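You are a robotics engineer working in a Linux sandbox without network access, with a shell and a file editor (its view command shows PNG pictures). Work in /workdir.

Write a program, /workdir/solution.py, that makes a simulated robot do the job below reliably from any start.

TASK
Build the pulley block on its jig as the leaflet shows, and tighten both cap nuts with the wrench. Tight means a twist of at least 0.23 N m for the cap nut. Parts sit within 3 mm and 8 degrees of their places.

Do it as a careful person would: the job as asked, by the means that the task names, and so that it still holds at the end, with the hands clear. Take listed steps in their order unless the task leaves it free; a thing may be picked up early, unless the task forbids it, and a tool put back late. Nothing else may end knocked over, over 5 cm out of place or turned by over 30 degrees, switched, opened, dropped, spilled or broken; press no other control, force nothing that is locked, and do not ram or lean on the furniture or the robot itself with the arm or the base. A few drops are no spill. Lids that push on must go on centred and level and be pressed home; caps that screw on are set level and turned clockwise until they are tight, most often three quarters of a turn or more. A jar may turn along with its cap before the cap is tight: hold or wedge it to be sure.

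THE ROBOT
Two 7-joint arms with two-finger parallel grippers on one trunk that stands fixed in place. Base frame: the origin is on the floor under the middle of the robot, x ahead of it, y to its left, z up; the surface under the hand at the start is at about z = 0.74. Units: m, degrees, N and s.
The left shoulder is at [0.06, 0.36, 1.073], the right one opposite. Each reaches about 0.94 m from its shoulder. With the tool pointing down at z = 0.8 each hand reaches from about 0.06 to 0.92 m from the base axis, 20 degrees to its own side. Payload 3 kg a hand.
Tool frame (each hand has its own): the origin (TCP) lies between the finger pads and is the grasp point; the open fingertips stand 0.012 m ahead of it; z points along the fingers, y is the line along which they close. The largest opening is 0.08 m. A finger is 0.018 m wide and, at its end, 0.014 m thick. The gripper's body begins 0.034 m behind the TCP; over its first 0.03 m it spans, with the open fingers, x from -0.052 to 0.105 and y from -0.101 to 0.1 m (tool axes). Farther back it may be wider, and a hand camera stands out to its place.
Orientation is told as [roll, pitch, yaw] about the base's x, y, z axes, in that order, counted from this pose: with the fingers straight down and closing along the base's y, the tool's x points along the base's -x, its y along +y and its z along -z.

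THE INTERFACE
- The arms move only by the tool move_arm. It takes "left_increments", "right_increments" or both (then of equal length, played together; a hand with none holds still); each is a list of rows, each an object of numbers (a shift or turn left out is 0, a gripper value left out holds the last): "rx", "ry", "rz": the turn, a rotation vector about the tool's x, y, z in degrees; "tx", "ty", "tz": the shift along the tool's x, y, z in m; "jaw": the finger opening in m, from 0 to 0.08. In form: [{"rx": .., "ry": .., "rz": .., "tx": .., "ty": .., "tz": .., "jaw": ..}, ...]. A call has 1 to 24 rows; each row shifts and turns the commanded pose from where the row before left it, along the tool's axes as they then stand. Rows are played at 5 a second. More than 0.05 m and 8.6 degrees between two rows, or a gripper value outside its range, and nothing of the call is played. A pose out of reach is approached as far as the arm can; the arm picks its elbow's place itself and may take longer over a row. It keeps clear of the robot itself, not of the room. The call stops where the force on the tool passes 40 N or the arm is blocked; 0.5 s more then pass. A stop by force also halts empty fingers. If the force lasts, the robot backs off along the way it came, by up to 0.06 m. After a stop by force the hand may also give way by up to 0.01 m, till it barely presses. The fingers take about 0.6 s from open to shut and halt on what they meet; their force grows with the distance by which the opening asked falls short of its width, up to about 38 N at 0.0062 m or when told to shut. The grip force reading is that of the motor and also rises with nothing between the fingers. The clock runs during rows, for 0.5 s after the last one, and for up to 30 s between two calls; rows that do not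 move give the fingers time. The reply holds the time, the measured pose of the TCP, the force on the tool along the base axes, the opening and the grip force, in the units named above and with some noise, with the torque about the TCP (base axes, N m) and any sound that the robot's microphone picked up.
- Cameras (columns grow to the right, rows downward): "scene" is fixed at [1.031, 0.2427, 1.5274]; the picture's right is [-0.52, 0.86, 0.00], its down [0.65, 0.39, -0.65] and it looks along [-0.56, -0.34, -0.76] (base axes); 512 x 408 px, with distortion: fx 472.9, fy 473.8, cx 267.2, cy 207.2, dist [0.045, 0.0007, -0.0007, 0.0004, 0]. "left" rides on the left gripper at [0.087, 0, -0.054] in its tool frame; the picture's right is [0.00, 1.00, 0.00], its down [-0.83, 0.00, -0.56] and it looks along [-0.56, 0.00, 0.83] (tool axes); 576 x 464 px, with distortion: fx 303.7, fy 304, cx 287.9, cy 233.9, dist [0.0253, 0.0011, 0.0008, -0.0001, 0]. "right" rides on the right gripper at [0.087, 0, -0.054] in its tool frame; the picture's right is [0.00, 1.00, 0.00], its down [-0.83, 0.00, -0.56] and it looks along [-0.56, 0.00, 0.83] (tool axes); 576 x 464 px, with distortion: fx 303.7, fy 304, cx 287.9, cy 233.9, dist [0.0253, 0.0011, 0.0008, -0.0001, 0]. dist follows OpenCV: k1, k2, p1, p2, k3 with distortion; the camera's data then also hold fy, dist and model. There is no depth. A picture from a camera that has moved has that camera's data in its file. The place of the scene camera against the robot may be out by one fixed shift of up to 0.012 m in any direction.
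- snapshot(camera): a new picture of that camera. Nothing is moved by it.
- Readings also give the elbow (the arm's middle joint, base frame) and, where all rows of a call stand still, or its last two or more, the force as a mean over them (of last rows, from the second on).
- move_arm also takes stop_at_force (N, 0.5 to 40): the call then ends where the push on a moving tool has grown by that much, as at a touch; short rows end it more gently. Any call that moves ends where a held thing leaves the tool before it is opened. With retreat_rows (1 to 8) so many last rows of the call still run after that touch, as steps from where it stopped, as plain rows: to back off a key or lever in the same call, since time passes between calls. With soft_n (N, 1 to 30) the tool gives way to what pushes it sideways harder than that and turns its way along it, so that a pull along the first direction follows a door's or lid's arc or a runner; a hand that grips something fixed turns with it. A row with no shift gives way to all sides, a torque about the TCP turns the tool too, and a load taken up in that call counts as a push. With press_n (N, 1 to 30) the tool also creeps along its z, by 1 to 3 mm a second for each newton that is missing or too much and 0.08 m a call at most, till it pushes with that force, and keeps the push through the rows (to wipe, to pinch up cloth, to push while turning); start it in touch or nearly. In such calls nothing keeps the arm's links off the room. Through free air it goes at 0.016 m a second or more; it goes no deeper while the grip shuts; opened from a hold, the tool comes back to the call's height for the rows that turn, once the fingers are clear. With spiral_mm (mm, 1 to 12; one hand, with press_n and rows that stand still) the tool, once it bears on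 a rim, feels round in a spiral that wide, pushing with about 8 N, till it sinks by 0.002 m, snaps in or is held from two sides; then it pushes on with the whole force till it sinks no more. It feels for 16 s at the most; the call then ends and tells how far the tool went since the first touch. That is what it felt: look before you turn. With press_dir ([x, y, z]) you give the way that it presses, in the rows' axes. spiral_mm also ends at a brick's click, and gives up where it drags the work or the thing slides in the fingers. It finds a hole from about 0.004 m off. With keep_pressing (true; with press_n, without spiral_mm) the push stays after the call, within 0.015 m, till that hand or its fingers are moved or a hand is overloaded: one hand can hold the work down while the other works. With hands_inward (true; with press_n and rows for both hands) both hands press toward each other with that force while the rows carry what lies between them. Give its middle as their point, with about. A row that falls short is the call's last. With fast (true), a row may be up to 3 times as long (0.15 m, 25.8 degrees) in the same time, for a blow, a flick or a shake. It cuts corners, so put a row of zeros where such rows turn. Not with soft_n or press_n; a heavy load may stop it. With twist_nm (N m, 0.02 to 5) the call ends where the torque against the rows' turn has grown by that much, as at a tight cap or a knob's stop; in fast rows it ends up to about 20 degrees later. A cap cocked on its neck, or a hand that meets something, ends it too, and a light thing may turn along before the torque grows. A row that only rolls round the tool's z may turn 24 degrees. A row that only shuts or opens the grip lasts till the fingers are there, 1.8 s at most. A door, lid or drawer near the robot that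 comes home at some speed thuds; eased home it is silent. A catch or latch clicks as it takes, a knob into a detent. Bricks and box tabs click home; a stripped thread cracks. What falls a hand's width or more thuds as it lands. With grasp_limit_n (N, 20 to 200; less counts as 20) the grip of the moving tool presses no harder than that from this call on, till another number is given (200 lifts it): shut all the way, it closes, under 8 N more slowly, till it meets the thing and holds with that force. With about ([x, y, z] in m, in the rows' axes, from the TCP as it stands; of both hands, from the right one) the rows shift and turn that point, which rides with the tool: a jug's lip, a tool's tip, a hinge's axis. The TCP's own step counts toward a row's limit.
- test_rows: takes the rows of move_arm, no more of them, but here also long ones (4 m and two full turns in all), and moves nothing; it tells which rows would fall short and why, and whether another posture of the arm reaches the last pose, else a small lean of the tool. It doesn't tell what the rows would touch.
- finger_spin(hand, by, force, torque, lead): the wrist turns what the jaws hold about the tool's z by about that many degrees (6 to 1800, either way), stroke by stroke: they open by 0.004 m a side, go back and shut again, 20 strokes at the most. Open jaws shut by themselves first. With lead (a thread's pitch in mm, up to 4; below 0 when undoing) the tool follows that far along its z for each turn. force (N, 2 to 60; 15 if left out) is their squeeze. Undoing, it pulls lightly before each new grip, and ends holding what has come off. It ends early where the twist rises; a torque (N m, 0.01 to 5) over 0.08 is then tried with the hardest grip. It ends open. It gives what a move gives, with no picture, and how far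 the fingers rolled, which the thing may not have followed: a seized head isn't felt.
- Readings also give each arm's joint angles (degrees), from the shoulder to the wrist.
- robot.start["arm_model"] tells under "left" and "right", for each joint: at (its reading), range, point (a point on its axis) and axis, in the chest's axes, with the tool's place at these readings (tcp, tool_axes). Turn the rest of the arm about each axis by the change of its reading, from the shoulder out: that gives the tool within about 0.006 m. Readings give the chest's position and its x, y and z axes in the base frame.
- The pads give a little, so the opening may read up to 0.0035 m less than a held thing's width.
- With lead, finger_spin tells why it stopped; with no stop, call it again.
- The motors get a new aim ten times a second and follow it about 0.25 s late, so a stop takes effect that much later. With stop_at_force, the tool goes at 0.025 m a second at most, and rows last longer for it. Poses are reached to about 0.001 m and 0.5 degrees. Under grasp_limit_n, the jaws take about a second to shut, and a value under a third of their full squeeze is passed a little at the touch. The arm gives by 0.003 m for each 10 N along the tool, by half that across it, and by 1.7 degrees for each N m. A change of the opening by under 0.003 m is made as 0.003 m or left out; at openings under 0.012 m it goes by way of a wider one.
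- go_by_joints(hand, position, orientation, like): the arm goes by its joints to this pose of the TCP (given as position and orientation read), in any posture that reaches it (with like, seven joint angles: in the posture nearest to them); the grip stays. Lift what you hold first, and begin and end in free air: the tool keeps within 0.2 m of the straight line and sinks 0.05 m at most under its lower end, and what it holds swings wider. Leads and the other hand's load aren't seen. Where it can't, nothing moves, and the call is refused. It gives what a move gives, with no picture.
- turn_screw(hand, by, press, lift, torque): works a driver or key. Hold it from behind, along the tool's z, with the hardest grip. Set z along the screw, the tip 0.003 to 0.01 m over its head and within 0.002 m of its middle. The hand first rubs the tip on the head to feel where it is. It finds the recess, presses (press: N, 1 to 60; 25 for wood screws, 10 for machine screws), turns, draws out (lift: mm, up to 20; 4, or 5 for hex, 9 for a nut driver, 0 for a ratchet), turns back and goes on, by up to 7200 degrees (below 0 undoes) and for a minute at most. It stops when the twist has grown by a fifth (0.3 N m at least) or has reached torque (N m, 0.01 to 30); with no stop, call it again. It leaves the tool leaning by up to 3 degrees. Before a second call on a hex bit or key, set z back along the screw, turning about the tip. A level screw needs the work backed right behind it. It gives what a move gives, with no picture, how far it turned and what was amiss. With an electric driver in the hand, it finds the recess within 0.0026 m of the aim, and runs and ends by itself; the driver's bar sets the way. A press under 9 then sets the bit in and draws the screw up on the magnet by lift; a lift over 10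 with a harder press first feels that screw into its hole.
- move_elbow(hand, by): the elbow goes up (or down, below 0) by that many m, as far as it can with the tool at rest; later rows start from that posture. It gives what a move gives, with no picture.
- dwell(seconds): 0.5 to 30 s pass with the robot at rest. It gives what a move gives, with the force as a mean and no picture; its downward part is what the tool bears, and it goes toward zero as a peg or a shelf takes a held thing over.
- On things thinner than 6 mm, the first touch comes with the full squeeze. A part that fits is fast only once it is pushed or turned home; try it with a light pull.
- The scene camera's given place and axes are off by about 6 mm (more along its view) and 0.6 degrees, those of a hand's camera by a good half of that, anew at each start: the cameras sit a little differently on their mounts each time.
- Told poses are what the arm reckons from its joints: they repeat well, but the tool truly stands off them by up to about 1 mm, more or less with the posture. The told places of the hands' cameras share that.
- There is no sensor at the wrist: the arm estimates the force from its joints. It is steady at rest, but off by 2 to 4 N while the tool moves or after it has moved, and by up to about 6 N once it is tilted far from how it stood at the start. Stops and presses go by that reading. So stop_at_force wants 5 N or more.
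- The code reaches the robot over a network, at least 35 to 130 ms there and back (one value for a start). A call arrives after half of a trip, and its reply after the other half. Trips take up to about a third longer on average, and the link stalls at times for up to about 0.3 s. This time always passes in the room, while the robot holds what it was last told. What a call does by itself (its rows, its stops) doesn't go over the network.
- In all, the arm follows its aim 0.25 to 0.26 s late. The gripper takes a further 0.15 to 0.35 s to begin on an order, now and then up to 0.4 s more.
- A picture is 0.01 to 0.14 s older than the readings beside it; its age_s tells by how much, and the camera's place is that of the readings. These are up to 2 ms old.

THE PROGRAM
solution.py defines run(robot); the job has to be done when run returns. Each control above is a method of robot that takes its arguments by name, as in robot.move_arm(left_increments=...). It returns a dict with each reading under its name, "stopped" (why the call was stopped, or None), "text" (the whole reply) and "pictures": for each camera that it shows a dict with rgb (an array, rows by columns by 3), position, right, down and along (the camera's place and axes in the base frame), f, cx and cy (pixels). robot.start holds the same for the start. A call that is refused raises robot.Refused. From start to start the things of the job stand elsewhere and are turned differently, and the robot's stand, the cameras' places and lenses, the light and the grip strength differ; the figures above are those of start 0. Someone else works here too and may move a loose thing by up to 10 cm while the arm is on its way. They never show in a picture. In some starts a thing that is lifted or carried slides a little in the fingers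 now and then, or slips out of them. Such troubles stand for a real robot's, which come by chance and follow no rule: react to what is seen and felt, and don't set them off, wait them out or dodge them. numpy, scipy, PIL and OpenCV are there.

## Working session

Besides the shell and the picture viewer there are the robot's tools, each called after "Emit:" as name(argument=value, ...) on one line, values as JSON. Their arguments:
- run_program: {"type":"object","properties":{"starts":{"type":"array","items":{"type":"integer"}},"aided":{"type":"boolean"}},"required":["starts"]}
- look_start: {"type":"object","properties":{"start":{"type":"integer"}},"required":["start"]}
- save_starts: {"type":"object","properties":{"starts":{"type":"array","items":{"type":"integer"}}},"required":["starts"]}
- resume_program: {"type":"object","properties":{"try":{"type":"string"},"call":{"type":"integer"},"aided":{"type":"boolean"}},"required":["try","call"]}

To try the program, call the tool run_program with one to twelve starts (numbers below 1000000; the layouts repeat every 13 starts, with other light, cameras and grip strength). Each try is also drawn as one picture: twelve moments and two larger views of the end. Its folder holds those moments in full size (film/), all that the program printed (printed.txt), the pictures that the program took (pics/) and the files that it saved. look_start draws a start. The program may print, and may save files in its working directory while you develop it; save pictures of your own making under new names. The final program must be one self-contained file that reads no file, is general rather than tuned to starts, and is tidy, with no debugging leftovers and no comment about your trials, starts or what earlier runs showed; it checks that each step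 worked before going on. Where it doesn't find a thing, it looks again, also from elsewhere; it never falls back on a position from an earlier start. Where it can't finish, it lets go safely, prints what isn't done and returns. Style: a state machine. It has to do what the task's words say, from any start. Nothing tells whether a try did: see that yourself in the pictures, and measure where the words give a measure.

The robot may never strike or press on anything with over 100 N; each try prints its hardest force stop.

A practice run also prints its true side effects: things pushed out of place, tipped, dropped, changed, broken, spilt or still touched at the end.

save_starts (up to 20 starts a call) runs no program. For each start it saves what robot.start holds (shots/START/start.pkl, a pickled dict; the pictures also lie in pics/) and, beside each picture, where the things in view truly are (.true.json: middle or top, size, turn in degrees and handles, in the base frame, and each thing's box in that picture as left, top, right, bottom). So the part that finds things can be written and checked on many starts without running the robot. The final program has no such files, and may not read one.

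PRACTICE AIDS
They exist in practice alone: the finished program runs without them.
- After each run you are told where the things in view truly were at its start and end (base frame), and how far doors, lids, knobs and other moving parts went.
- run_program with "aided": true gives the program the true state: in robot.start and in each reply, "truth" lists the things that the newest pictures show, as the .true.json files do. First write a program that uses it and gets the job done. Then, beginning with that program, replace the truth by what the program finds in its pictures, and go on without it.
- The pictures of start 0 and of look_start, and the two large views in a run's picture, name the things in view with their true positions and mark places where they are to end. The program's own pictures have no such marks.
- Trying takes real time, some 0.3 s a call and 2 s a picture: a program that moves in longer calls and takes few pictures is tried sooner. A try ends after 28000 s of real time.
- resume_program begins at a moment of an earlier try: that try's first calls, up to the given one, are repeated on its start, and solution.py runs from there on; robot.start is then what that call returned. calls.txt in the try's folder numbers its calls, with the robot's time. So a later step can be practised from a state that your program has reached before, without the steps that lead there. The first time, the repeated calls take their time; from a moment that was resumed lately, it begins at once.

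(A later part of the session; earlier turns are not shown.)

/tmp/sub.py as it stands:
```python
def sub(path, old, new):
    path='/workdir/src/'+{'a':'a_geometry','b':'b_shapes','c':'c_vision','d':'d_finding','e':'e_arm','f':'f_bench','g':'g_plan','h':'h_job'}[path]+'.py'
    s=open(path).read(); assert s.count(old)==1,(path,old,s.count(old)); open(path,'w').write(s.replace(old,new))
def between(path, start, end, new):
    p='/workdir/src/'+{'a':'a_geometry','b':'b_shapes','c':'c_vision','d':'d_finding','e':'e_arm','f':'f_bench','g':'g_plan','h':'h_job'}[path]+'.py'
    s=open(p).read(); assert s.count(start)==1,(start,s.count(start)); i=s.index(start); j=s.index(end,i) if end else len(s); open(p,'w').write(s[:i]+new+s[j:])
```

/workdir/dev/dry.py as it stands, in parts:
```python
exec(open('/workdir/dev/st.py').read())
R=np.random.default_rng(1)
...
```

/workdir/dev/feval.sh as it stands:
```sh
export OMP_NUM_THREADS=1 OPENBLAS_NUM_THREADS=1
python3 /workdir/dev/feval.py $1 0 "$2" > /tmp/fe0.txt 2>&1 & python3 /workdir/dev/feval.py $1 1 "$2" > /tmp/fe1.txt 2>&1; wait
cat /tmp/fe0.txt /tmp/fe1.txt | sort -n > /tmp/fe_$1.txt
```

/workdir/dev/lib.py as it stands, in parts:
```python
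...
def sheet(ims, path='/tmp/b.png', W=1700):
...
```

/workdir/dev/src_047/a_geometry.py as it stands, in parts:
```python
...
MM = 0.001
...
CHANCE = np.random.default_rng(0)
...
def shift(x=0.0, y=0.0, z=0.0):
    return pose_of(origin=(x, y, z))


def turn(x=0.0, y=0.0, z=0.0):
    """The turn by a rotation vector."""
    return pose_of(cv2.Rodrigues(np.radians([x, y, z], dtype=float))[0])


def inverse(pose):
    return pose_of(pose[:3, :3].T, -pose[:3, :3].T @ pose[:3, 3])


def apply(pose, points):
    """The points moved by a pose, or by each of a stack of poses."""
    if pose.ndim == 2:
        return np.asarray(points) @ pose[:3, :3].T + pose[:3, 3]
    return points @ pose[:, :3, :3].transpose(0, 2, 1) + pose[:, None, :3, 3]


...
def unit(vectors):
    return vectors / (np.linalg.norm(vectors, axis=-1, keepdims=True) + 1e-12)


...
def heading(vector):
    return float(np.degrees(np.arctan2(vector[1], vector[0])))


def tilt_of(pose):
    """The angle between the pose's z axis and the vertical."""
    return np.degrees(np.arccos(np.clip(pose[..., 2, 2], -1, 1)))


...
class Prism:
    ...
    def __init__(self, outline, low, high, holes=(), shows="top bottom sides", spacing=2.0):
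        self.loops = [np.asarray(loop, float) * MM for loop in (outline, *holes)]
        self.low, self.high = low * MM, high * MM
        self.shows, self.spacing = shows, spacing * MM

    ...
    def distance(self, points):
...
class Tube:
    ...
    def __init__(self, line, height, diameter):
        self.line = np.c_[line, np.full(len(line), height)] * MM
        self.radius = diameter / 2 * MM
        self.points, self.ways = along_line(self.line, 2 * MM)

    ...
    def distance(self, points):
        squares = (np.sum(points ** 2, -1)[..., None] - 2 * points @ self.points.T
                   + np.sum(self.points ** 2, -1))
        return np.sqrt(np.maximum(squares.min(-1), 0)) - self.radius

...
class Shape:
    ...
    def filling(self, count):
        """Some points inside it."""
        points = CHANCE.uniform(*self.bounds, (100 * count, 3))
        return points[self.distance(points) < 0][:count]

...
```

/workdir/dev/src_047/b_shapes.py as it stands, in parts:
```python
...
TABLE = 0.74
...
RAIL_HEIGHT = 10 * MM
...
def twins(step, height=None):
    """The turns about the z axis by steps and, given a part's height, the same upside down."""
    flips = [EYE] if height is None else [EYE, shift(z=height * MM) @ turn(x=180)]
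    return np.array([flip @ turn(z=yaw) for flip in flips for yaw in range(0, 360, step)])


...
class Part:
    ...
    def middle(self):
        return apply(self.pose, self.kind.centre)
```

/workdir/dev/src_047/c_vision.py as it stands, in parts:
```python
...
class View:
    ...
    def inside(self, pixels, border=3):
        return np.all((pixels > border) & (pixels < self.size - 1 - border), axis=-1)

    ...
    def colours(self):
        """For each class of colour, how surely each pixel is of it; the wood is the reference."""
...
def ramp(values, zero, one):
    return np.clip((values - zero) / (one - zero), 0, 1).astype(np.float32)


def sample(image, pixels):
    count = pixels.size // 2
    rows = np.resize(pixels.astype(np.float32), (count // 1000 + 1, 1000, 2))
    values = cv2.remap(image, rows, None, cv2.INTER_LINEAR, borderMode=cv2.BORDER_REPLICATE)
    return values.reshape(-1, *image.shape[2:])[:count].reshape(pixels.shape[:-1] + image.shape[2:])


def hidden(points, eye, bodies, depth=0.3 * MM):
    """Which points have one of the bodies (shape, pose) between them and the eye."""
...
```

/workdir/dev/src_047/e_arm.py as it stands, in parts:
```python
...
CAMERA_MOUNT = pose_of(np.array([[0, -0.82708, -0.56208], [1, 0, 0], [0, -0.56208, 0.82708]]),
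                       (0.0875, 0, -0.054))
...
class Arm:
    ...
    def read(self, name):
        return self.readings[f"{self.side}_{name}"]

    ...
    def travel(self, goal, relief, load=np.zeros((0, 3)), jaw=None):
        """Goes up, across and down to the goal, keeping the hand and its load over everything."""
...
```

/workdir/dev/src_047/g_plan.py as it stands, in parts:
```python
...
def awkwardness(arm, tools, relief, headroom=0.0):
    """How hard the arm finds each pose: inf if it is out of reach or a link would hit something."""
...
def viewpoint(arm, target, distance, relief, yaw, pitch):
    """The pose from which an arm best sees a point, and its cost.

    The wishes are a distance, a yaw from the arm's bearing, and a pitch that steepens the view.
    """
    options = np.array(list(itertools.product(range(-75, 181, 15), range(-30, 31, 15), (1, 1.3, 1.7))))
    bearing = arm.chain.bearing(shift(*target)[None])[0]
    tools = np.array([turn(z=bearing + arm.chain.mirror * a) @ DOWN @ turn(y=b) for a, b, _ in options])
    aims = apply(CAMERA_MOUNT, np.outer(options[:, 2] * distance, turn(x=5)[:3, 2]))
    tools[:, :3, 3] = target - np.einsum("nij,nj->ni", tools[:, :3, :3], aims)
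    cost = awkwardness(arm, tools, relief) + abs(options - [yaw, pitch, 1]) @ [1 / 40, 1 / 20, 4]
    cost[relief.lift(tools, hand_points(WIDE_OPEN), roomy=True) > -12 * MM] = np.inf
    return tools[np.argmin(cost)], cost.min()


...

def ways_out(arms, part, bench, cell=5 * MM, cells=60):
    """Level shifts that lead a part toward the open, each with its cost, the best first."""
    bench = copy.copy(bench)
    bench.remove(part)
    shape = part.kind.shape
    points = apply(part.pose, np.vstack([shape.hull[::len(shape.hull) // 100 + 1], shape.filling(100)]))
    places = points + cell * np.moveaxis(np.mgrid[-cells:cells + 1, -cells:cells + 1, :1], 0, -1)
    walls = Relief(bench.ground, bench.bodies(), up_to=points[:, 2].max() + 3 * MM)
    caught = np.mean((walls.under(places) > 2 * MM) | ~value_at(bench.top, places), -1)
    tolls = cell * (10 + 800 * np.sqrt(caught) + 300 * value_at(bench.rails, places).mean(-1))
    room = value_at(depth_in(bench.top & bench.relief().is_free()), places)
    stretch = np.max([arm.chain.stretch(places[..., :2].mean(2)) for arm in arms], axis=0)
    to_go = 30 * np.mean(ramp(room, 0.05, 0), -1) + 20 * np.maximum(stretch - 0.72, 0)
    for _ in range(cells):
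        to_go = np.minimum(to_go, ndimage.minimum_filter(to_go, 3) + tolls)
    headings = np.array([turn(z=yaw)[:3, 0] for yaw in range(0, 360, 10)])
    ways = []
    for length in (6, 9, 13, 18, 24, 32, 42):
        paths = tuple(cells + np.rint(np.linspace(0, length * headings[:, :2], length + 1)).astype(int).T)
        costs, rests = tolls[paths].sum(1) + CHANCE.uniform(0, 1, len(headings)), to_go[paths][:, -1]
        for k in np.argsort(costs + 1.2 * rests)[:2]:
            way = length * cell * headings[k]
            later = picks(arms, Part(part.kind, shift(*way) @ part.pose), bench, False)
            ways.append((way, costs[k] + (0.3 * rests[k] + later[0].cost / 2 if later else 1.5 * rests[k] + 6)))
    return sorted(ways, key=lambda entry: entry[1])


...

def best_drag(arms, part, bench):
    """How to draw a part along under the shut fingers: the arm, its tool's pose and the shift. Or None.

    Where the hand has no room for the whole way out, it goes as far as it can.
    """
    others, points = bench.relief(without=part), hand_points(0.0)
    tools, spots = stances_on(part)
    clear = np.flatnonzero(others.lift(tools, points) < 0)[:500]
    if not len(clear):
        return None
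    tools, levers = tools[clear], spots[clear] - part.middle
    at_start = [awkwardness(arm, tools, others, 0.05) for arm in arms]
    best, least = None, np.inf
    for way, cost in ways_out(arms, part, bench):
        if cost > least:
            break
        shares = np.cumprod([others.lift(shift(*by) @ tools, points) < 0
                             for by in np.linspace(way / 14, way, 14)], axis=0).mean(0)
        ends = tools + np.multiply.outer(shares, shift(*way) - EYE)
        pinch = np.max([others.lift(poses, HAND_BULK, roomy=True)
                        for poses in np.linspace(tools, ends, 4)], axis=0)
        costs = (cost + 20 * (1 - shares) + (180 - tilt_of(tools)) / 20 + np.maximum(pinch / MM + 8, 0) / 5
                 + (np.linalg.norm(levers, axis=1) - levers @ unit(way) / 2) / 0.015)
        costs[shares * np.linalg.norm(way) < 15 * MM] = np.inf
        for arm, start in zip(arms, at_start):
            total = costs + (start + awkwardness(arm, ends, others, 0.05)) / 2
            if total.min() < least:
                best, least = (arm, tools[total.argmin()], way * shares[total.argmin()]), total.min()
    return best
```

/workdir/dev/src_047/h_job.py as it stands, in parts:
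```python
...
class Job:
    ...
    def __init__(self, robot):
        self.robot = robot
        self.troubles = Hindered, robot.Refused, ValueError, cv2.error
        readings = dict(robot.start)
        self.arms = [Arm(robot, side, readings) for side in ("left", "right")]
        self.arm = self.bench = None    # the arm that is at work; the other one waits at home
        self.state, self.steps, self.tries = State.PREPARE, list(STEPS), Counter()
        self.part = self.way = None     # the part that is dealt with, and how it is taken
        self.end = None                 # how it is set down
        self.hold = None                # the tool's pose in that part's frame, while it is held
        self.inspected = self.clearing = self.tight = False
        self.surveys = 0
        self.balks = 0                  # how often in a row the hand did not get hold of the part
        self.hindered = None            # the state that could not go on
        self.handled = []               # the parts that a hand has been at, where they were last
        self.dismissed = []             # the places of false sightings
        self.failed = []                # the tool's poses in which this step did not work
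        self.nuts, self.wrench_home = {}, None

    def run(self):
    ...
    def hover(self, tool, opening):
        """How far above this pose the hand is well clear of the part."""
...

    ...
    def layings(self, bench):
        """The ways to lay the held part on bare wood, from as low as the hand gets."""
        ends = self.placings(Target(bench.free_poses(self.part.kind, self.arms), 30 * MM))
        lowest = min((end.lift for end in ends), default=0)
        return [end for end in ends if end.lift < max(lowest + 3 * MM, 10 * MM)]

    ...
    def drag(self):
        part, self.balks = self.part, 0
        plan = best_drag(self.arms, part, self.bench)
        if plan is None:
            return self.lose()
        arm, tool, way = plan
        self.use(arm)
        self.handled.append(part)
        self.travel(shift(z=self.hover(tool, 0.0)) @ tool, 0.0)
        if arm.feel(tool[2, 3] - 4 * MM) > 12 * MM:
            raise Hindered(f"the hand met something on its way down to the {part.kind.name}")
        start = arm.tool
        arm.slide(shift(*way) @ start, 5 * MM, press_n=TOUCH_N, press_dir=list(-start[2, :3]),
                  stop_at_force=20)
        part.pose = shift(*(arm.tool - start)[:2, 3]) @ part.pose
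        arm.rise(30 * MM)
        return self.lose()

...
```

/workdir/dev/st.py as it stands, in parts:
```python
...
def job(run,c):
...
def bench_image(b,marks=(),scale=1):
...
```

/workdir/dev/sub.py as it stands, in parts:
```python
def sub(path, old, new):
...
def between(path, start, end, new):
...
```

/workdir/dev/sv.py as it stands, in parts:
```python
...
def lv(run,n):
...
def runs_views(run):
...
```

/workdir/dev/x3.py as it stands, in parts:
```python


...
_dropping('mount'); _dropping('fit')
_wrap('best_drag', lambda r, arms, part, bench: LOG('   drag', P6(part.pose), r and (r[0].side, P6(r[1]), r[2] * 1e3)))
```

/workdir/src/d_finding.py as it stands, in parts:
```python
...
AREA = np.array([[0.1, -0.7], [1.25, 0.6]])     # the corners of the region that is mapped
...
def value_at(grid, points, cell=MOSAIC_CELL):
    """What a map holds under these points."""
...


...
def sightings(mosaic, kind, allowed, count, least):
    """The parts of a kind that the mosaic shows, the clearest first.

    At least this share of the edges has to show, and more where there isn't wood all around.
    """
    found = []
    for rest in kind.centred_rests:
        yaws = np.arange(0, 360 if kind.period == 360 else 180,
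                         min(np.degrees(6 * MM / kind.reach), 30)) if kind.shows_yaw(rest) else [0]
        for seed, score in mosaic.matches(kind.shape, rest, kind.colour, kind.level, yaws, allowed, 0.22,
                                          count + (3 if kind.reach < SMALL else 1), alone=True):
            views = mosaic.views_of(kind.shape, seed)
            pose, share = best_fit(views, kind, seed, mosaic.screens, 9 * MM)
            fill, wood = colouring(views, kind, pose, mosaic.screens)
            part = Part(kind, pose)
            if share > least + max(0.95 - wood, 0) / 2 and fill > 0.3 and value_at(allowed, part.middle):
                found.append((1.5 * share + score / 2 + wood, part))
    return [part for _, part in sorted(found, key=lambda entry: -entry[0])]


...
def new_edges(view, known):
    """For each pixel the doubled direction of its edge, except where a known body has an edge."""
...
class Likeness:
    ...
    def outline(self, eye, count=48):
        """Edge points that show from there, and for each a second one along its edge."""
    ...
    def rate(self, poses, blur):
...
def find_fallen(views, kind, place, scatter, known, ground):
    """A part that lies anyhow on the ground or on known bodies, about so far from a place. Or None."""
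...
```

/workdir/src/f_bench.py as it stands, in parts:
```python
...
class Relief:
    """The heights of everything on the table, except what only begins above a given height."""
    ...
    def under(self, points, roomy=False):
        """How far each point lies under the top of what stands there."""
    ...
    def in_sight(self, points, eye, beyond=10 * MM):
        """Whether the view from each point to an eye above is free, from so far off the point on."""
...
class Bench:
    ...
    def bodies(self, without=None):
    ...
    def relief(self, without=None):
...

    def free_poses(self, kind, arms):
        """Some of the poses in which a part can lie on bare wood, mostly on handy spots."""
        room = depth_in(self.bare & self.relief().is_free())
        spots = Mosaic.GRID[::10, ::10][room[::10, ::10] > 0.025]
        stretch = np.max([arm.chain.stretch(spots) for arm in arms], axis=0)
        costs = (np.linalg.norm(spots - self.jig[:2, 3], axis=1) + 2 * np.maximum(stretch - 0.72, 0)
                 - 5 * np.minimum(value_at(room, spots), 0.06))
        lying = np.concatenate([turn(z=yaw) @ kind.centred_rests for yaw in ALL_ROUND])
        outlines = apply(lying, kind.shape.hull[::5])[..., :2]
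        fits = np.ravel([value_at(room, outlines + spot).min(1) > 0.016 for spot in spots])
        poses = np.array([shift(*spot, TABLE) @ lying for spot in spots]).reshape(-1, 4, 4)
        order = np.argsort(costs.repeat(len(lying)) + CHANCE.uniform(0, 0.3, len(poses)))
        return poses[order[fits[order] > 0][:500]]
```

View /tmp/b.png

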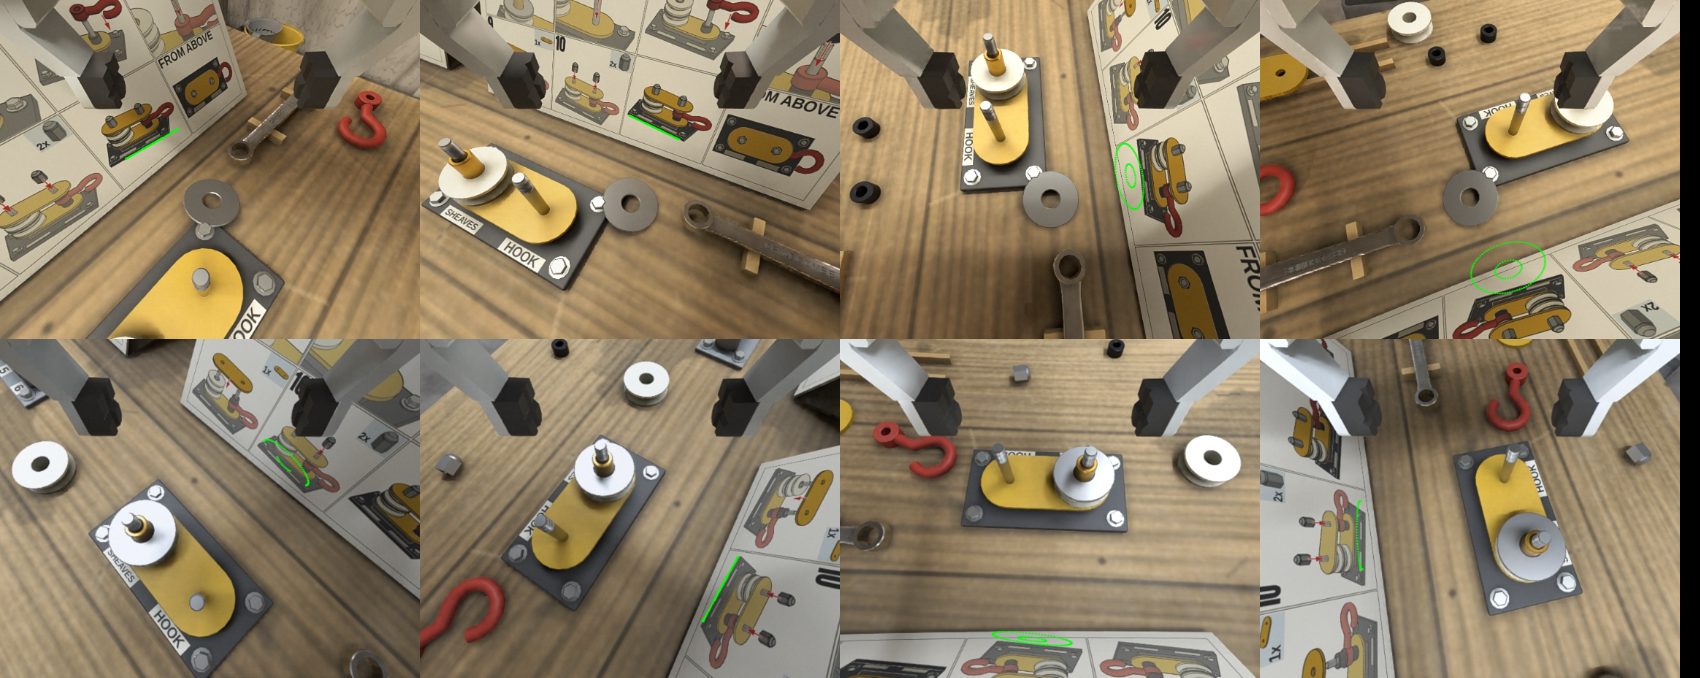

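```bash
cd /workdir; cat > /tmp/e3.py <<'E'
exec(open('/workdir/dev/sub.py').read())
between('d','    def __init__(self, views, kind, known, ground):','    def outline(','''    def __init__(self, views, kind, known, ground):
        self.views, self.kind = views, kind
        self.relief, self.support = Relief(ground, known), Relief(ground.clip(max=RAIL_HEIGHT), known)
        self.fields = [new_edges(view, known) for view in views]
        self.outlines = np.float32([self.outline(kind.centre + 0.2 * side) for side in self.SIDES])
        self.inner = np.float32(kind.shape.filling(24))
        areas = np.sqrt(np.sum(self.SIDES @ np.linalg.inv(np.cov(self.inner.T)) * self.SIDES, 1))
        self.trust = ramp(areas / areas.max(), 0.05, 0.4)   # seen edge on, a flat part fits any line

''')
between('d','    def rate(self, poses, blur):','def find_fallen(','''    def rate(self, poses, blur):
        points = apply(np.float32(poses), self.inner)
        edges = colour = weights = 0
        for view, field in zip(self.views, self.fields):
            seen = np.float32(inverse(view.camera) @ poses)
            inner = apply(seen, self.inner)
            sides = np.argmin(np.einsum("nji,nj->ni", seen[:, :3, :3], inner.mean(1)) @ self.SIDES.T, 1)
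            first, second = (view.pixels(apply(seen, self.outlines[sides, k])) for k in (0, 1))
            x, y = np.moveaxis(unit(second - first), -1, 0)
            a, b = np.moveaxis(sample(cv2.GaussianBlur(field, (0, 0), blur), first), -1, 0)
            edges += np.mean((a * (x * x - y * y) + 2 * b * x * y) * view.inside(first), 1) * self.trust[sides]
            pixels = view.pixels(inner)
            weight = 0.5 + self.relief.in_sight(points[:, ::4], view.camera[:3, 3]).mean(1) / 2
            colour += np.mean(sample(view.colours[self.kind.colour], pixels) * view.inside(pixels), 1) * weight
            weights += weight
        lies_on_top = (np.mean(ramp(self.relief.under(points), 4 * MM, MM), 1)
                       * ramp(self.support.under(points).max(1), -14 * MM, -6 * MM))
        return edges * colour * lies_on_top / weights ** 2


''')
E
python3 /tmp/e3.py; grep -n "def filling" -A10 src/a_geometry.py; bash dev/feval.sh new "[46,47,48,58,76,79,81,88,89,114,115,116,118,120,124,127]"; paste -d'|' - - - < /tmp/fe_new.txt
```

```text
286:    def filling(self, count):
287-        """Some points inside it."""
288-        points = CHANCE.uniform(*self.bounds, (100 * count, 3))
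289-        return points[self.distance(points) < 0][:count]
290-
291-    def distance(self, points, within=0.05):
292-        """Signed distances; those beyond `within` are only lower bounds."""
293-        low, high = self.bounds
294-        gaps = np.max(np.maximum(low - points, points - high), axis=-1)
295-        near = gaps < within
296-        if near.any():
46 SEA disc e0 0.37 0.61 Y 11s|47 INS disc e74 0.21 0.50 Y 10s|48 INS disc e81 0.16 0.37 n 9s
58 INS llar e171 0.07 0.46 n 7s|76 SEA llar e0 0.23 0.70 Y 10s|79 SEA llar e0 0.14 0.59 n 10s
81 SEA llar e0 0.21 0.79 Y 9s|88 SEA llar e11 0.13 0.36 n 10s|89 INS llar e151 0.03 0.35 n 7s
114 SEA disc e140 0.14 0.34 n 9s|115 INS disc e147 0.19 0.39 n 9s|116 SEA disc e0 0.18 0.84 Y 9s
118 SEA disc e153 0.13 0.57 n 13s|120 SEA disc e0 0.18 0.78 Y 10s|124 SEA disc e155 0.12 0.67 n 9s
127 SEA disc e249 0.18 0.36 n 11s||
```

```bash
cd /workdir; (bash dev/feval.sh new "range(145)" > /dev/null 2>&1 &) ; sleep 5; grep -n "" runs/047_start45/log.txt | sed -n '/LETGO cheek/,+200p' | grep -E "drag \(|limit|plan|EXC|fallen|seen" | cut -c1-190 | head -48; ls runs/047_start45/c0[5-9]*
```

```text
237:   fallen v192 ('(573.0 -45.7 4.5 y-179.9 t9.6)', 'true[0, 1, 1] y-180.0 t9')
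239:   seen v195 [('(572.9 -45.7 4.8 y0.0 t9.4)', 'true[0, 1, 0] y-180.0 t9')]
240:   fallen v195 ('(572.9 -45.7 4.5 y-180.0 t9.4)', 'true[0, 1, 1] y-180.0 t9')
241:   plan None 
243:   drag (572.9 -45.7 4.8 y0.0 t9.4) ('left', '(557.9 -25.6 25.1 y81.7 t157.5)', array([-29.54,  -5.21,   0.  ]))
247:   fallen v199 ('(544.7 -51.8 4.0 y0.4 t8.4)', 'true[0, 0, 0] y-180.0 t8')
249:   seen v202 [('(544.6 -51.6 4.1 y0.5 t7.9)', 'true[0, 0, 0] y-180.0 t8')]
250:   fallen v202 ('(544.6 -51.6 3.6 y0.5 t7.9)', 'true[0, 0, 0] y-180.0 t8')
251:   plan None 
253:   drag (544.6 -51.6 4.1 y0.5 t7.9) ('left', '(510.7 -44.9 20.9 y85.7 t180.0)', array([-160.,    0.,    0.]))
261:   seen v213 [('(444.4 -50.5 0.2 y7.0 t0.3)', 'true[1, 0, 0] y-173.0 t0')]
262:   plan None 
264:   drag (444.4 -50.5 0.2 y7.0 t0.3) ('left', '(438.3 -50.7 19.1 y102.7 t165.0)', array([-15.  ,  25.98,   0.  ]))
271:   seen v224 [('(443.1 -43.2 0.2 y13.1 t0.2)', 'true[0, 0, 0] y-167.0 t0')]
272:   plan None 
274:   drag (443.1 -43.2 0.2 y13.1 t0.2) ('left', '(454.4 -58.0 18.9 y99.5 t165.0)', array([-34.47,  28.93,   0.  ]))
281:   seen v235 [('(443.2 -43.1 0.2 y13.1 t0.3)', 'true[0, 0, 0] y-167.0 t0')]
282:   plan None 
284:   drag (443.2 -43.1 0.2 y13.1 t0.3) ('left', '(405.2 -67.6 16.6 y75.3 t172.5)', array([-42.29,  15.39,   0.  ]))
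285:      ! 734 move_arm ['stop_at_force'] stopped in row 7 (left hand): the force on the tool passed its limit at 40 N (the readings are from after the stop)
292:   seen v246 [('(443.2 -43.3 0.1 y13.2 t0.1)', 'true[0, 0, 0] y-167.0 t0')]
293:   plan None 
295:   drag (443.2 -43.3 0.1 y13.2 t0.1) ('left', '(419.4 -61.1 17.0 y78.0 t172.5)', array([-10.26,  28.19,   0.  ]))
298:      ! 762 move_arm ['press_n'] stopped in row 5 (left hand): the force on the tool passed its limit at 40 N (the readings are from after the stop)
303:   seen v257 [('(443.1 -43.2 0.2 y13.3 t0.2)', 'true[0, 0, 0] y-167.0 t0')]
304:   plan None 
306:   drag (443.1 -43.2 0.2 y13.3 t0.2) ('left', '(432.2 -57.3 16.6 y89.3 t172.5)', array([-15.  ,  25.98,   0.  ]))
313:   seen v268 [('(443.2 -43.3 0.2 y13.1 t0.3)', 'true[0, 0, 0] y-167.0 t0')]
314:   plan None 
316:   drag (443.2 -43.3 0.2 y13.1 t0.3) ('left', '(454.0 -55.6 16.1 y71.3 t180.0)', array([-38.97,  22.5 ,   0.  ]))
323:   seen v279 [('(443.0 -43.1 0.4 y13.5 t0.5)', 'true[0, 0, 0] y-167.0 t0')]
324:   plan None 
326:   drag (443.0 -43.1 0.4 y13.5 t0.5) ('right', '(423.7 -72.7 21.8 y-129.3 t153.0)', array([-34.47,  28.93,   0.  ]))
334:   seen v290 [('(443.3 -43.4 0.3 y13.5 t0.4)', 'true[0, 0, 0] y-167.0 t0')]
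335:   plan None 
337:   drag (443.3 -43.4 0.3 y13.5 t0.4) ('left', '(458.9 -51.4 15.5 y68.8 t180.0)', array([-10.26,  28.19,   0.  ]))
344:   seen v301 [('(443.1 -43.2 0.2 y13.6 t0.3)', 'true[0, 0, 0] y-166.0 t0')]
345:   plan None 
347:   drag (443.1 -43.2 0.2 y13.6 t0.3) ('left', '(416.7 -74.3 17.2 y77.2 t165.0)', array([-34.47,  28.93,   0.  ]))
355:   seen v312 [('(443.2 -43.1 0.2 y13.4 t0.2)', 'true[0, 0, 0] y-167.0 t0')]
356:   plan None 
358:   drag (443.2 -43.1 0.2 y13.4 t0.2) ('left', '(444.6 -48.7 20.1 y116.7 t163.2)', array([-42.29,  15.39,   0.  ]))
365:   seen v323 [('(443.1 -43.2 0.2 y13.6 t0.3)', 'true[0, 0, 0] y-166.0 t0')]
366:   plan None 
368:   drag (443.1 -43.2 0.2 y13.6 t0.3) ('left', '(436.8 -53.3 15.6 y86.6 t180.0)', array([-22.98,  19.28,   0.  ]))
375:   seen v334 [('(443.0 -43.1 0.2 y13.8 t0.3)', 'true[0, 0, 0] y-166.0 t0')]
376:   plan None 
378:   drag (443.0 -43.1 0.2 y13.8 t0.3) ('right', '(439.5 -58.6 20.2 y-128.4 t163.2)', array([-42.29,  15.39,   0.  ]))
runs/047_start45/c0524.pkl
runs/047_start45/c0553.pkl
runs/047_start45/c0581.pkl
runs/047_start45/c0618.pkl
runs/047_start45/c0646.pkl
runs/047_start45/c0674.pkl
runs/047_start45/c0700.pkl
runs/047_start45/c0726.pkl
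runs/047_start45/c0752.pkl
runs/047_start45/c0779.pkl
runs/047_start45/c0805.pkl
runs/047_start45/c0831.pkl
runs/047_start45/c0870.pkl
runs/047_start45/c0896.pkl
runs/047_start45/c0923.pkl
runs/047_start45/c0949.pkl
runs/047_start45/c0975.pkl
```

```bash
cd /workdir; cat > /tmp/d1.py <<'E'
exec(open('/workdir/dev/st.py').read())
ims=[]
for c in (646,700):
    j=job('047_start45',c); b=j.bench
    im=bench_image(b); H,W=im.shape[:2]
    r0=H-int((0.70-AREA[0,0])*1e3); c0=W-int((0.2-AREA[0,1])*1e3)
    ims.append(im[r0:r0+450,c0:c0+400])
    r=np.uint8(b.rails.repeat(2,0).repeat(2,1)*255).T[::-1,::-1][r0:r0+450,c0:c0+400]; ims.append(np.dstack([r]*3))
for n in (233,234,235): ims.append(lv('047_start45',n).rgb.astype(np.uint8)[::-1,::-1][:,:560])
sheet(ims)
E
python3 /tmp/d1.py
```

```text
(no output)
```

View /tmp/b.png

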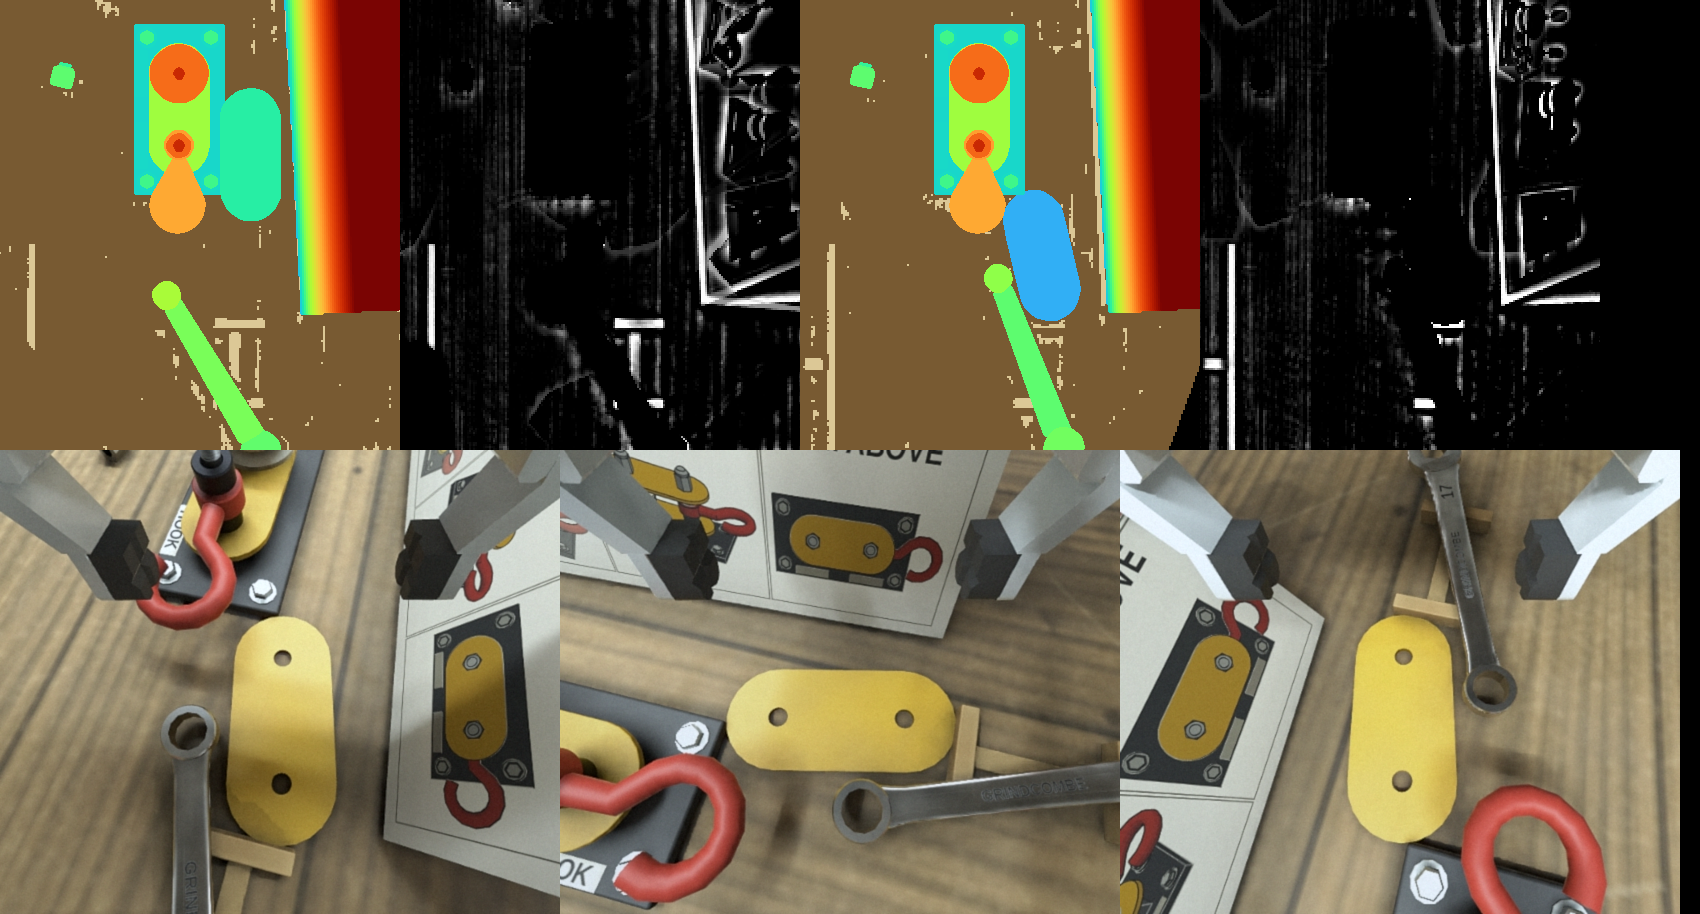

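```bash
cd /workdir; cat > /tmp/e4.py <<'E'
exec(open('/workdir/dev/sub.py').read())
sub('g','''def ways_out(arms, part, bench, cell=5 * MM, cells=60):
    """Level shifts that lead a part toward the open, each with its cost, the best first."""
''','''def ways_out(arms, part, bench, futile, cell=5 * MM, cells=60):
    """Level shifts that lead a part toward the open, each with its cost, the best first.

    `futile` lists the shifts that have been tried from where the part still lies.
    """
''')
sub('g','''    walls = Relief(bench.ground, bench.bodies(), up_to=points[:, 2].max() + 3 * MM)
''','''    rails = np.float32(cv2.blur(bench.rails, (3, 3)) > 0.6) * RAIL_HEIGHT
    walls = Relief(np.maximum(bench.ground, rails), bench.bodies(), up_to=points[:, 2].max() + 3 * MM)
''')
sub('g','''    ways = []
    for length in (6, 9''','''    doubts = CHANCE.uniform(0, 1, len(headings)) + sum(8 * ramp(headings @ unit(way), 0.3, 0.9)
                                                       for way in futile)
    ways = []
    for length in (6, 9''')
sub('g','''tolls[paths].sum(1) + CHANCE.uniform(0, 1, len(headings)), to_go''','''tolls[paths].sum(1) + doubts, to_go''')
sub('g','''            ways.append((way, costs[k] + (0.3 * rests[k] + later[0].cost / 2 if later else 1.5 * rests[k] + 6)))
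''','''            rest = 0.3 * rests[k] + later[0].cost / 2 if later else 1.5 * rests[k] + 6
            ways.append((way, costs[k] + rest))
''')
sub('g','def best_drag(arms, part, bench):','def best_drag(arms, part, bench, futile):')
sub('g','in ways_out(arms, part, bench):','in ways_out(arms, part, bench, futile):')
sub('h','''        plan = best_drag(self.arms, part, self.bench)
''','''        futile = [way for place, way in self.drags if np.linalg.norm(place - part.middle) < 12 * MM]
        plan = best_drag(self.arms, part, self.bench, futile)
''')
sub('h','''        self.handled.append(part)
        self.travel(shift(z=self.hover(tool, 0.0))''','''        self.handled.append(part)
        self.drags.append((part.middle, way))
        self.travel(shift(z=self.hover(tool, 0.0))''')
sub('h','''        self.nuts, self.wrench_home = {}, None
''','''        self.drags = []                 # from where, and by how much, parts were to be drawn
        self.nuts, self.wrench_home = {}, None
''')
E
python3 /tmp/e4.py; sed -i 's/lambda r, arms, part, bench: LOG/lambda r, arms, part, bench, fut: LOG/' dev/x3.py; cat > /tmp/d2.py <<'E'
exec(open('/workdir/dev/st.py').read())
for c in (618,646,700):
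    j=job('047_start45',c); b=j.bench; p=[q for q in b.loose if q.kind is plate][0]; fut=[]
    for k in range(3):
        t=time.time(); r=best_drag(j.arms,p,b,fut); print(c,np.round(p.middle*1e3),r and (r[0].side,np.round(r[2]*1e3)),round(time.time()-t),flush=True)
        if r: fut.append(r[2])
E
python3 /tmp/d2.py; grep -n "" runs/047_start45/log.txt | sed -n '/LETGO hook/,+42p' | cut -c1-200 | grep -vE "seen|SEARCH|INSPECT"
```

```text
618 [573. -46. 746.] ('left', array([-30.,  -5.,   0.])) 13
618 [573. -46. 746.] ('left', array([30.,  0.,  0.])) 8
618 [573. -46. 746.] ('left', array([-64., -11.,   0.])) 9
646 [545. -52. 746.] ('left', array([-160.,    0.,    0.])) 7
646 [545. -52. 746.] ('left', array([30., -5.,  0.])) 10
646 [545. -52. 746.] ('left', array([-160.,    0.,    0.])) 8
700 [444. -43. 742.] ('left', array([-15.,  26.,   0.])) 15
700 [444. -43. 742.] ('right', array([-22.,  61.,   0.])) 14
700 [444. -43. 742.] ('left', array([-44.,  -8.,   0.])) 11
160:LETGO hook [-14.58  90.17   0.  ] (641.0 -72.6 136.5 y-179.7 t173.0)
161:      ! 429 move_arm [] heard: thud
162:RECOVER hook call 429 t1175 v134
164:   fallen v137 ('(626.3 -75.2 0.1 y161.1 t0.8)', 'true[-1, 1, 1] y162.0 t0')
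167:   fallen v140 ('(626.2 -75.3 -0.3 y160.9 t0.4)', 'true[-1, 1, 1] y162.0 t0')
168:   plan None 
169:DRAG hook call 447 t1229 v141
170:   drag (626.3 -75.2 0.0 y160.9 t0.1) ('left', '(579.2 -29.5 25.9 y75.5 t165.0)', array([-90.,   0.,   0.]))
171:      ! 454 move_arm ['stop_at_force'] stopped in row 8 (left hand): touch
172:   feel short 4.51 (577.0 -30.3 26.4 y75.4 t165.2) [ 0.6 -0.9  3.3]
174:   fallen v144 ('(537.4 -76.5 -1.0 y161.3 t0.2)', 'true[-1, 1, 1] y162.0 t0')
177:   fallen v147 ('(537.2 -76.8 -0.7 y161.1 t0.6)', 'true[-1, 1, 1] y162.0 t0')
178:   plan None 
179:DRAG hook call 472 t1335 v148
180:   drag (537.3 -76.7 0.0 y161.1 t0.1) ('left', '(485.3 -36.0 23.6 y76.1 t180.0)', array([-77.13,  91.93,   0.  ]))
181:      ! 474 move_arm ['stop_at_force'] stopped in row 7 (left hand): touch
182:   feel short 5.33 (485.5 -35.6 24.9 y76.2 t179.9) [1.  1.3 1.8]
183:SURVEY  call 477 t1373 v148
184:   loose [('late', 289, 182), ('ench', 324, -17), ('hook', 426, 27), ('llar', 711, 82), (' nut', 624, 135), (' nut', 727, -40)]
185:   cpu 59.11 MB 518
188:   plan ('left', '(458.9 10.1 13.5 y-24.4 t180.0)', np.float64(1.6), np.True_) 
189:PICK hook call 499 t1444 v159
190:   refine v159 [-0.11 -0.01 -0.01] [0.09 0.16 0.44] sh 0.58 true[-1, 1, 0] y156.0 t0
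191:   feel short 0.4 (458.7 10.1 13.4 y-24.4 t179.5) [ 1.  -0.6  1.9]
192:   hand v160 [-0.21  0.84 -0.02] mid [-0.87 -0.11  1.16] sh 0.49 w 26.4 true[0, 0, 1] y156.0 t1
193:MOUNT hook call 510 t1466 v161
194:   hand v161 [0.31 4.59 0.42] mid [ 0.24 -0.37  2.81] sh 0.58 w 26.4 true[-1, 1, 0] y-180.0 t5
195:MOUNT hook call 512 t1471 v162
196:   hand v162 [-0.13  0.04  0.23] mid [ 0.55 -0.03 -0.38] sh 0.57 w 26.4 true[-1, 0, 0] y-179.0 t0
197:   feel short -0.0 (554.9 19.3 50.4 y0.8 t174.7) [ 1.  1. -1.]
198:   hand v163 [0.34 0.06 0.08] mid [-0.21 -0.04  0.28] sh 0.61 w 26.4 true[-1, 1, 1] y-179.0 t0
199:CHECK hook call 519 t1484 v164
200:   stud v165 [-0.92 -0.08  0.33  0.4   3.61  0.39] sh 0.69 true[-2, 1, 1] y-179.0 t4
```

```bash
cd /workdir; cat > /tmp/e5.py <<'E'
exec(open('/workdir/dev/sub.py').read())
sub('f','''    def free_poses(self, kind, arms):
        """Some of the poses in which a part can lie on bare wood, mostly on handy spots."""
''','''    def free_poses(self, kind, hold, arms):
        """Some of the poses in which a held part can lie on bare wood, mostly on handy spots."""
        alike = twins(kind.period) if kind.period else kind.twins
        rests = [max(rest @ alike, key=lambda pose: tilt_of(pose @ hold)) for rest in kind.centred_rests]
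''')
sub('f','turn(z=yaw) @ kind.centred_rests for yaw','turn(z=yaw) @ rests for yaw')
sub('h','bench.free_poses(self.part.kind, self.arms)','bench.free_poses(self.part.kind, self.hold, self.arms)')
sub('g','''    cost = awkwardness(arm, tools, relief) + abs(options - [yaw, pitch, 1]) @ [1 / 40, 1 / 20, 4]
''','''    around = target + apply(twins(60), np.array([[10 * MM, 0, 0]]))
    in_sight = relief.in_sight(around, (tools @ CAMERA_MOUNT)[:, :3, 3], 28 * MM).mean(0)
    cost = (awkwardness(arm, tools, relief) + abs(options - [yaw, pitch, 1]) @ [1 / 40, 1 / 20, 4]
            + 3 * (1 - in_sight))
''')
E
python3 /tmp/e5.py; grep -n "free_poses" dev/*.py; cat > /tmp/d3.py <<'E'
exec(open('/workdir/dev/st.py').read())
j=job('047_start43',404); b=j.bench; p=[q for q in b.loose if q.fallen][0]; rel=b.relief()
def desc(eye):
    d=unit(eye-p.middle); pts=apply(p.pose,p.kind.shape.hull)
    return 'az %.0f from vertical %.0f dist %.0f hidden %.2f'%(heading(d),np.degrees(np.arccos(d[2])),1e3*np.linalg.norm(eye-p.middle),hidden(pts,eye,b.bodies(without=p)).mean())
for n in (130,131,132): print('was',desc(lv('047_start43',n).camera[:3,3]))
for yaw in (-60,30,120):
    for a in j.arms:
        t,c=viewpoint(a,p.middle,0.14+0.6*p.kind.reach,rel,yaw,10); print(yaw,a.side,round(c,1),desc((t@CAMERA_MOUNT)[:3,3]))
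E
python3 /tmp/d3.py; wc -l /tmp/fe?.txt
```

```text
was az 156 from vertical 43 dist 147 hidden 0.84
was az -159 from vertical 43 dist 147 hidden 0.84
was az -9 from vertical 28 dist 147 hidden 0.00
-60 left 4.9 az 120 from vertical 44 dist 192 hidden 0.00
-60 right 3.8 az 125 from vertical 44 dist 192 hidden 0.15
30 left 2.7 az 120 from vertical 44 dist 192 hidden 0.00
30 right 2.8 az -115 from vertical 44 dist 192 hidden 0.01
120 left 2.6 az -165 from vertical 1 dist 192 hidden 0.00
120 right 1.4 az -10 from vertical 29 dist 147 hidden 0.00
 10 /tmp/fe0.txt
 10 /tmp/fe1.txt
 20 total
```

```bash
cd /workdir; ps aux | grep feval | head -4; cat > /tmp/e6.py <<'E'
exec(open('/workdir/dev/sub.py').read())
sub('d','''            if share > least + max(0.95 - wood, 0) / 2 and fill > 0.3 and value_at(allowed, part.middle):
''','''            foot = np.array([[*part.middle[:2], TABLE + 3 * MM]])
            has_room = all(shape.distance(apply(inverse(at), foot)) > -MM for shape, at in mosaic.screens)
            if (share > least + max(0.95 - wood, 0) / 2 and fill > 0.3 and has_room
                    and value_at(allowed, part.middle)):
''')
E
grep -n "" runs/047_start43/log.txt | sed -n '183,215p' | cut -c1-200
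```

```text
agent    12282  0.0  0.1   5260  4124 ?        S    03:06   0:00 bash dev/feval.sh new range(145)
agent    12379  0.0  0.0   4320  2664 ?        S    03:08   0:00 grep feval
183:INSPECT collar call 517 t1574 v184
184:   seen v186 []
185:   fallen v186 None
186:SURVEY  call 525 t1606 v187
187:   loose [('late', 615, -410), ('ench', 839, -365), ('hook', 759, -424), ('llar', 641, -190), (' nut', 640, 147), (' nut', 745, 162)]
188:   cpu 50.94 MB 519
189:SEARCH  call 542 t1646 v195
190:   fallen v198 ('(822.3 -74.6 8.8 y-109.8 t8.1)', 'true[1, 0, -1] y84.0 t0')
191:INSPECT collar call 550 t1693 v199
192:   seen v201 []
193:   fallen v201 None
194:SURVEY  call 558 t1726 v202
195:   loose [('late', 615, -410), ('ench', 838, -366), ('hook', 759, -424), ('llar', 640, -191), (' nut', 639, 147), (' nut', 744, 162)]
196:   cpu 47.07 MB 521
197:SEARCH  call 574 t1766 v210
198:   fallen v213 ('(823.1 -75.4 8.2 y-97.6 t3.5)', 'true[1, 0, 0] y84.0 t0')
199:INSPECT collar call 582 t1813 v214
200:   seen v216 []
201:   fallen v216 None
202:SURVEY  call 590 t1842 v217
203:   loose [('late', 615, -410), ('hook', 759, -424), ('llar', 641, -191), (' nut', 745, 162), (' nut', 640, 147)]
204:   cpu 38.36 MB 521
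205:SEARCH  call 607 t1882 v225
206:   fallen v228 None
207:SURVEY  call 615 t1928 v229
208:   loose [('late', 615, -410), ('ench', 838, -365), ('hook', 759, -424), ('llar', 640, -190), (' nut', 640, 147), (' nut', 745, 162)]
209:   cpu 28.94 MB 521
210:SEARCH  call 632 t1967 v237
211:   fallen v240 ('(823.0 -75.1 8.2 y-68.7 t3.3)', 'true[1, 0, 0] y84.0 t0')
212:INSPECT collar call 640 t2011 v241
213:   seen v243 []
214:   fallen v243 None
215:SURVEY  call 648 t2039 v244
```

```bash
cd /workdir; grep -n "" runs/047_start43/log.txt | sed -n '215,300p' | grep -vE "cpu|^[0-9]*:(SEARCH|SURVEY|INSPECT)|hand v|refine" | cut -c1-170 | head -64
```

```text
216:   loose [('late', 615, -410), ('ench', 838, -365), ('hook', 759, -424), ('llar', 640, -191), (' nut', 639, 147), (' nut', 744, 162)]
219:   seen v254 [('(640.7 -190.5 -0.4 y0.0 t0.0)', 'true[0, -1, 1] y-6.0 t0')]
220:   plan ('right', '(640.7 -190.5 13.5 y-105.0 t180.0)', np.float64(1.9), np.True_) 
221:PICK collar call 670 t2122 v255
223:   feel short 0.3 (640.9 -190.8 13.3 y-105.1 t179.9) [-0.7  2.4  0.4]
225:MOUNT collar call 680 t2142 v257
227:   feel short -0.03 (779.6 -145.7 47.5 y165.1 t179.9) [-1.6  0.9  0.4]
229:CHECK collar call 691 t2163 v259
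230:   stud v260 [0.05 0.01 0.26 0.49 0.44 0.  ] sh 0.76 true[0, 0, 0] y-97.0 t0
232:   seen v263 [('(767.5 -460.1 0.1 y106.1 t0.2)', 'true[0, 1, 1] y107.0 t0'), ('(767.5 -460.1 13.1 y102.1 t179.8)', 'true[1, 2, 1] y107.0 t0')]
233:   plan ('right', '(767.5 -460.1 13.5 y106.1 t180.0)', np.float64(1.2), np.True_) 
234:PICK hook call 702 t2189 v264
236:   feel short 0.2 (766.8 -460.5 13.2 y106.3 t179.8) [ 0.  -0.2 -0.8]
238:LETGO hook [47.19 36.33  0.  ] (817.8 -120.1 61.5 y-88.7 t178.6)
239:RECOVER hook call 716 t2226 v266
241:   fallen v269 ('(838.2 -132.1 2.5 y-97.7 t12.5)', 'true[0, -2, 0] y-97.0 t12')
243:   seen v272 [('(840.6 -132.2 0.9 y-99.3 t0.2)', 'true[0, -2, 3] y-97.0 t12')]
244:   fallen v272 ('(838.2 -132.1 2.5 y-97.7 t12.6)', 'true[0, -2, 0] y-97.0 t12')
245:   plan None 
246:DRAG hook call 734 t2280 v273
247:   drag (840.6 -132.2 0.9 y-99.3 t0.2) ('right', '(835.2 -210.5 23.2 y153.0 t172.5)', array([ 10.26, -28.19,   0.  ]))
248:      ! 737 move_arm ['stop_at_force'] stopped in row 8 (right hand): touch
249:   feel short 9.31 (836.3 -211.6 28.5 y153.1 t172.7) [ 0.  -0.7  3. ]
251:   fallen v276 ('(842.3 -150.7 0.1 y-94.2 t0.3)', 'true[-1, -2, 0] y-93.0 t0')
253:   seen v279 [('(842.4 -150.6 0.0 y-94.3 t0.0)', 'true[-1, -2, 0] y-93.0 t0'), ('(842.3 -150.6 13.0 y-98.2 t180.0)', 'true[-2, -2, 0] y-93.0 t0')]
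254:   fallen v279 ('(842.5 -150.6 -0.5 y-94.3 t0.2)', 'true[-1, -2, 1] y-93.0 t0')
255:   plan None 
256:DRAG hook call 754 t2366 v280
257:   drag (842.4 -150.6 0.0 y-94.3 t0.0) ('right', '(844.9 -176.3 28.8 y176.5 t158.8)', array([29.54,  5.21,  0.  ]))
258:      ! 757 move_arm ['stop_at_force'] stopped in row 9 (right hand): touch
259:   feel short 5.03 (846.4 -175.7 29.8 y176.5 t158.7) [-0.4  0.4  0.1]
261:   fallen v283 ('(864.0 -146.7 0.3 y-95.3 t1.1)', 'true[0, -2, 1] y-95.0 t0')
263:   seen v286 [('(864.3 -146.8 0.1 y-95.5 t0.2)', 'true[0, -2, 1] y-95.0 t0'), ('(864.2 -146.8 13.1 y-99.4 t179.8)', 'true[-1, -2, 1] y-95.0 t0')]
264:   fallen v286 ('(864.2 -146.8 0.1 y-95.4 t0.6)', 'true[0, -2, 1] y-95.0 t0')
265:   plan None 
266:DRAG hook call 774 t2453 v287
267:   drag (864.3 -146.8 0.1 y-95.5 t0.2) ('right', '(846.8 -212.3 23.2 y162.3 t172.5)', array([-102.85, -122.57,    0.  ]))
268:      ! 777 move_arm ['stop_at_force'] stopped in row 8 (right hand): touch
269:   feel short 6.48 (847.1 -212.5 25.7 y162.5 t172.5) [ 1.1 -1.1  1.4]
271:   loose [('late', 615, -410), ('hook', 763, -308), (' nut', 639, 147), (' nut', 745, 162)]
274:   fallen v298 ('(903.5 -211.6 36.4 y-21.5 t47.7)', 'true[-128, 66, -10] y-97.0 t0')
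276:   seen v301 [('(776.2 -273.2 0.1 y-106.9 t0.3)', 'true[-1, -2, 0] y-106.0 t0'), ('(776.1 -273.1 13.1 y-110.8 t179.8)', 'true[-2, -2, 0] y-106.0 t0')]
277:   plan ('right', '(776.2 -273.2 13.5 y-106.9 t180.0)', np.float64(1.1), np.True_) 
278:PICK hook call 811 t2603 v302
280:   feel short -0.5 (775.9 -272.8 12.5 y-107.0 t179.7) [1.  0.7 2.8]
282:MOUNT hook call 822 t2624 v304
284:      ! 828 move_arm ['stop_at_force'] stopped in row 12 (right hand): touch
285:   feel short 21.61 (779.2 -144.9 71.6 y-89.9 t177.8) [-0.6  0.4 -3.5]
286:      ! 829 move_arm ['press_n'] the right tool went since the first touch: [0.0, 0.0001, -0.0002] | stopped in row 3 (right hand): it sank and bears again, or is hel
287:   feel short -0.29 (779.6 -145.0 49.7 y-89.5 t178.4) [ 0.6 -0.7 -0.8]
289:CHECK hook call 833 t2654 v306
290:   stud v307 [-0.77 -0.12  0.44 -0.35  3.66 -1.22] sh 0.74 true[0, -2, 0] y-90.0 t4
292:   seen v310 []
293:   fallen v310 None
295:   loose [('late', 615, -410), ('ench', 834, -400), (' nut', 639, 147), (' nut', 820, 167)]
298:   fallen v322 None
300:   loose [('late', 615, -410), ('ench', 837, -400), (' nut', 639, 147), (' nut', 744, 162)]
```

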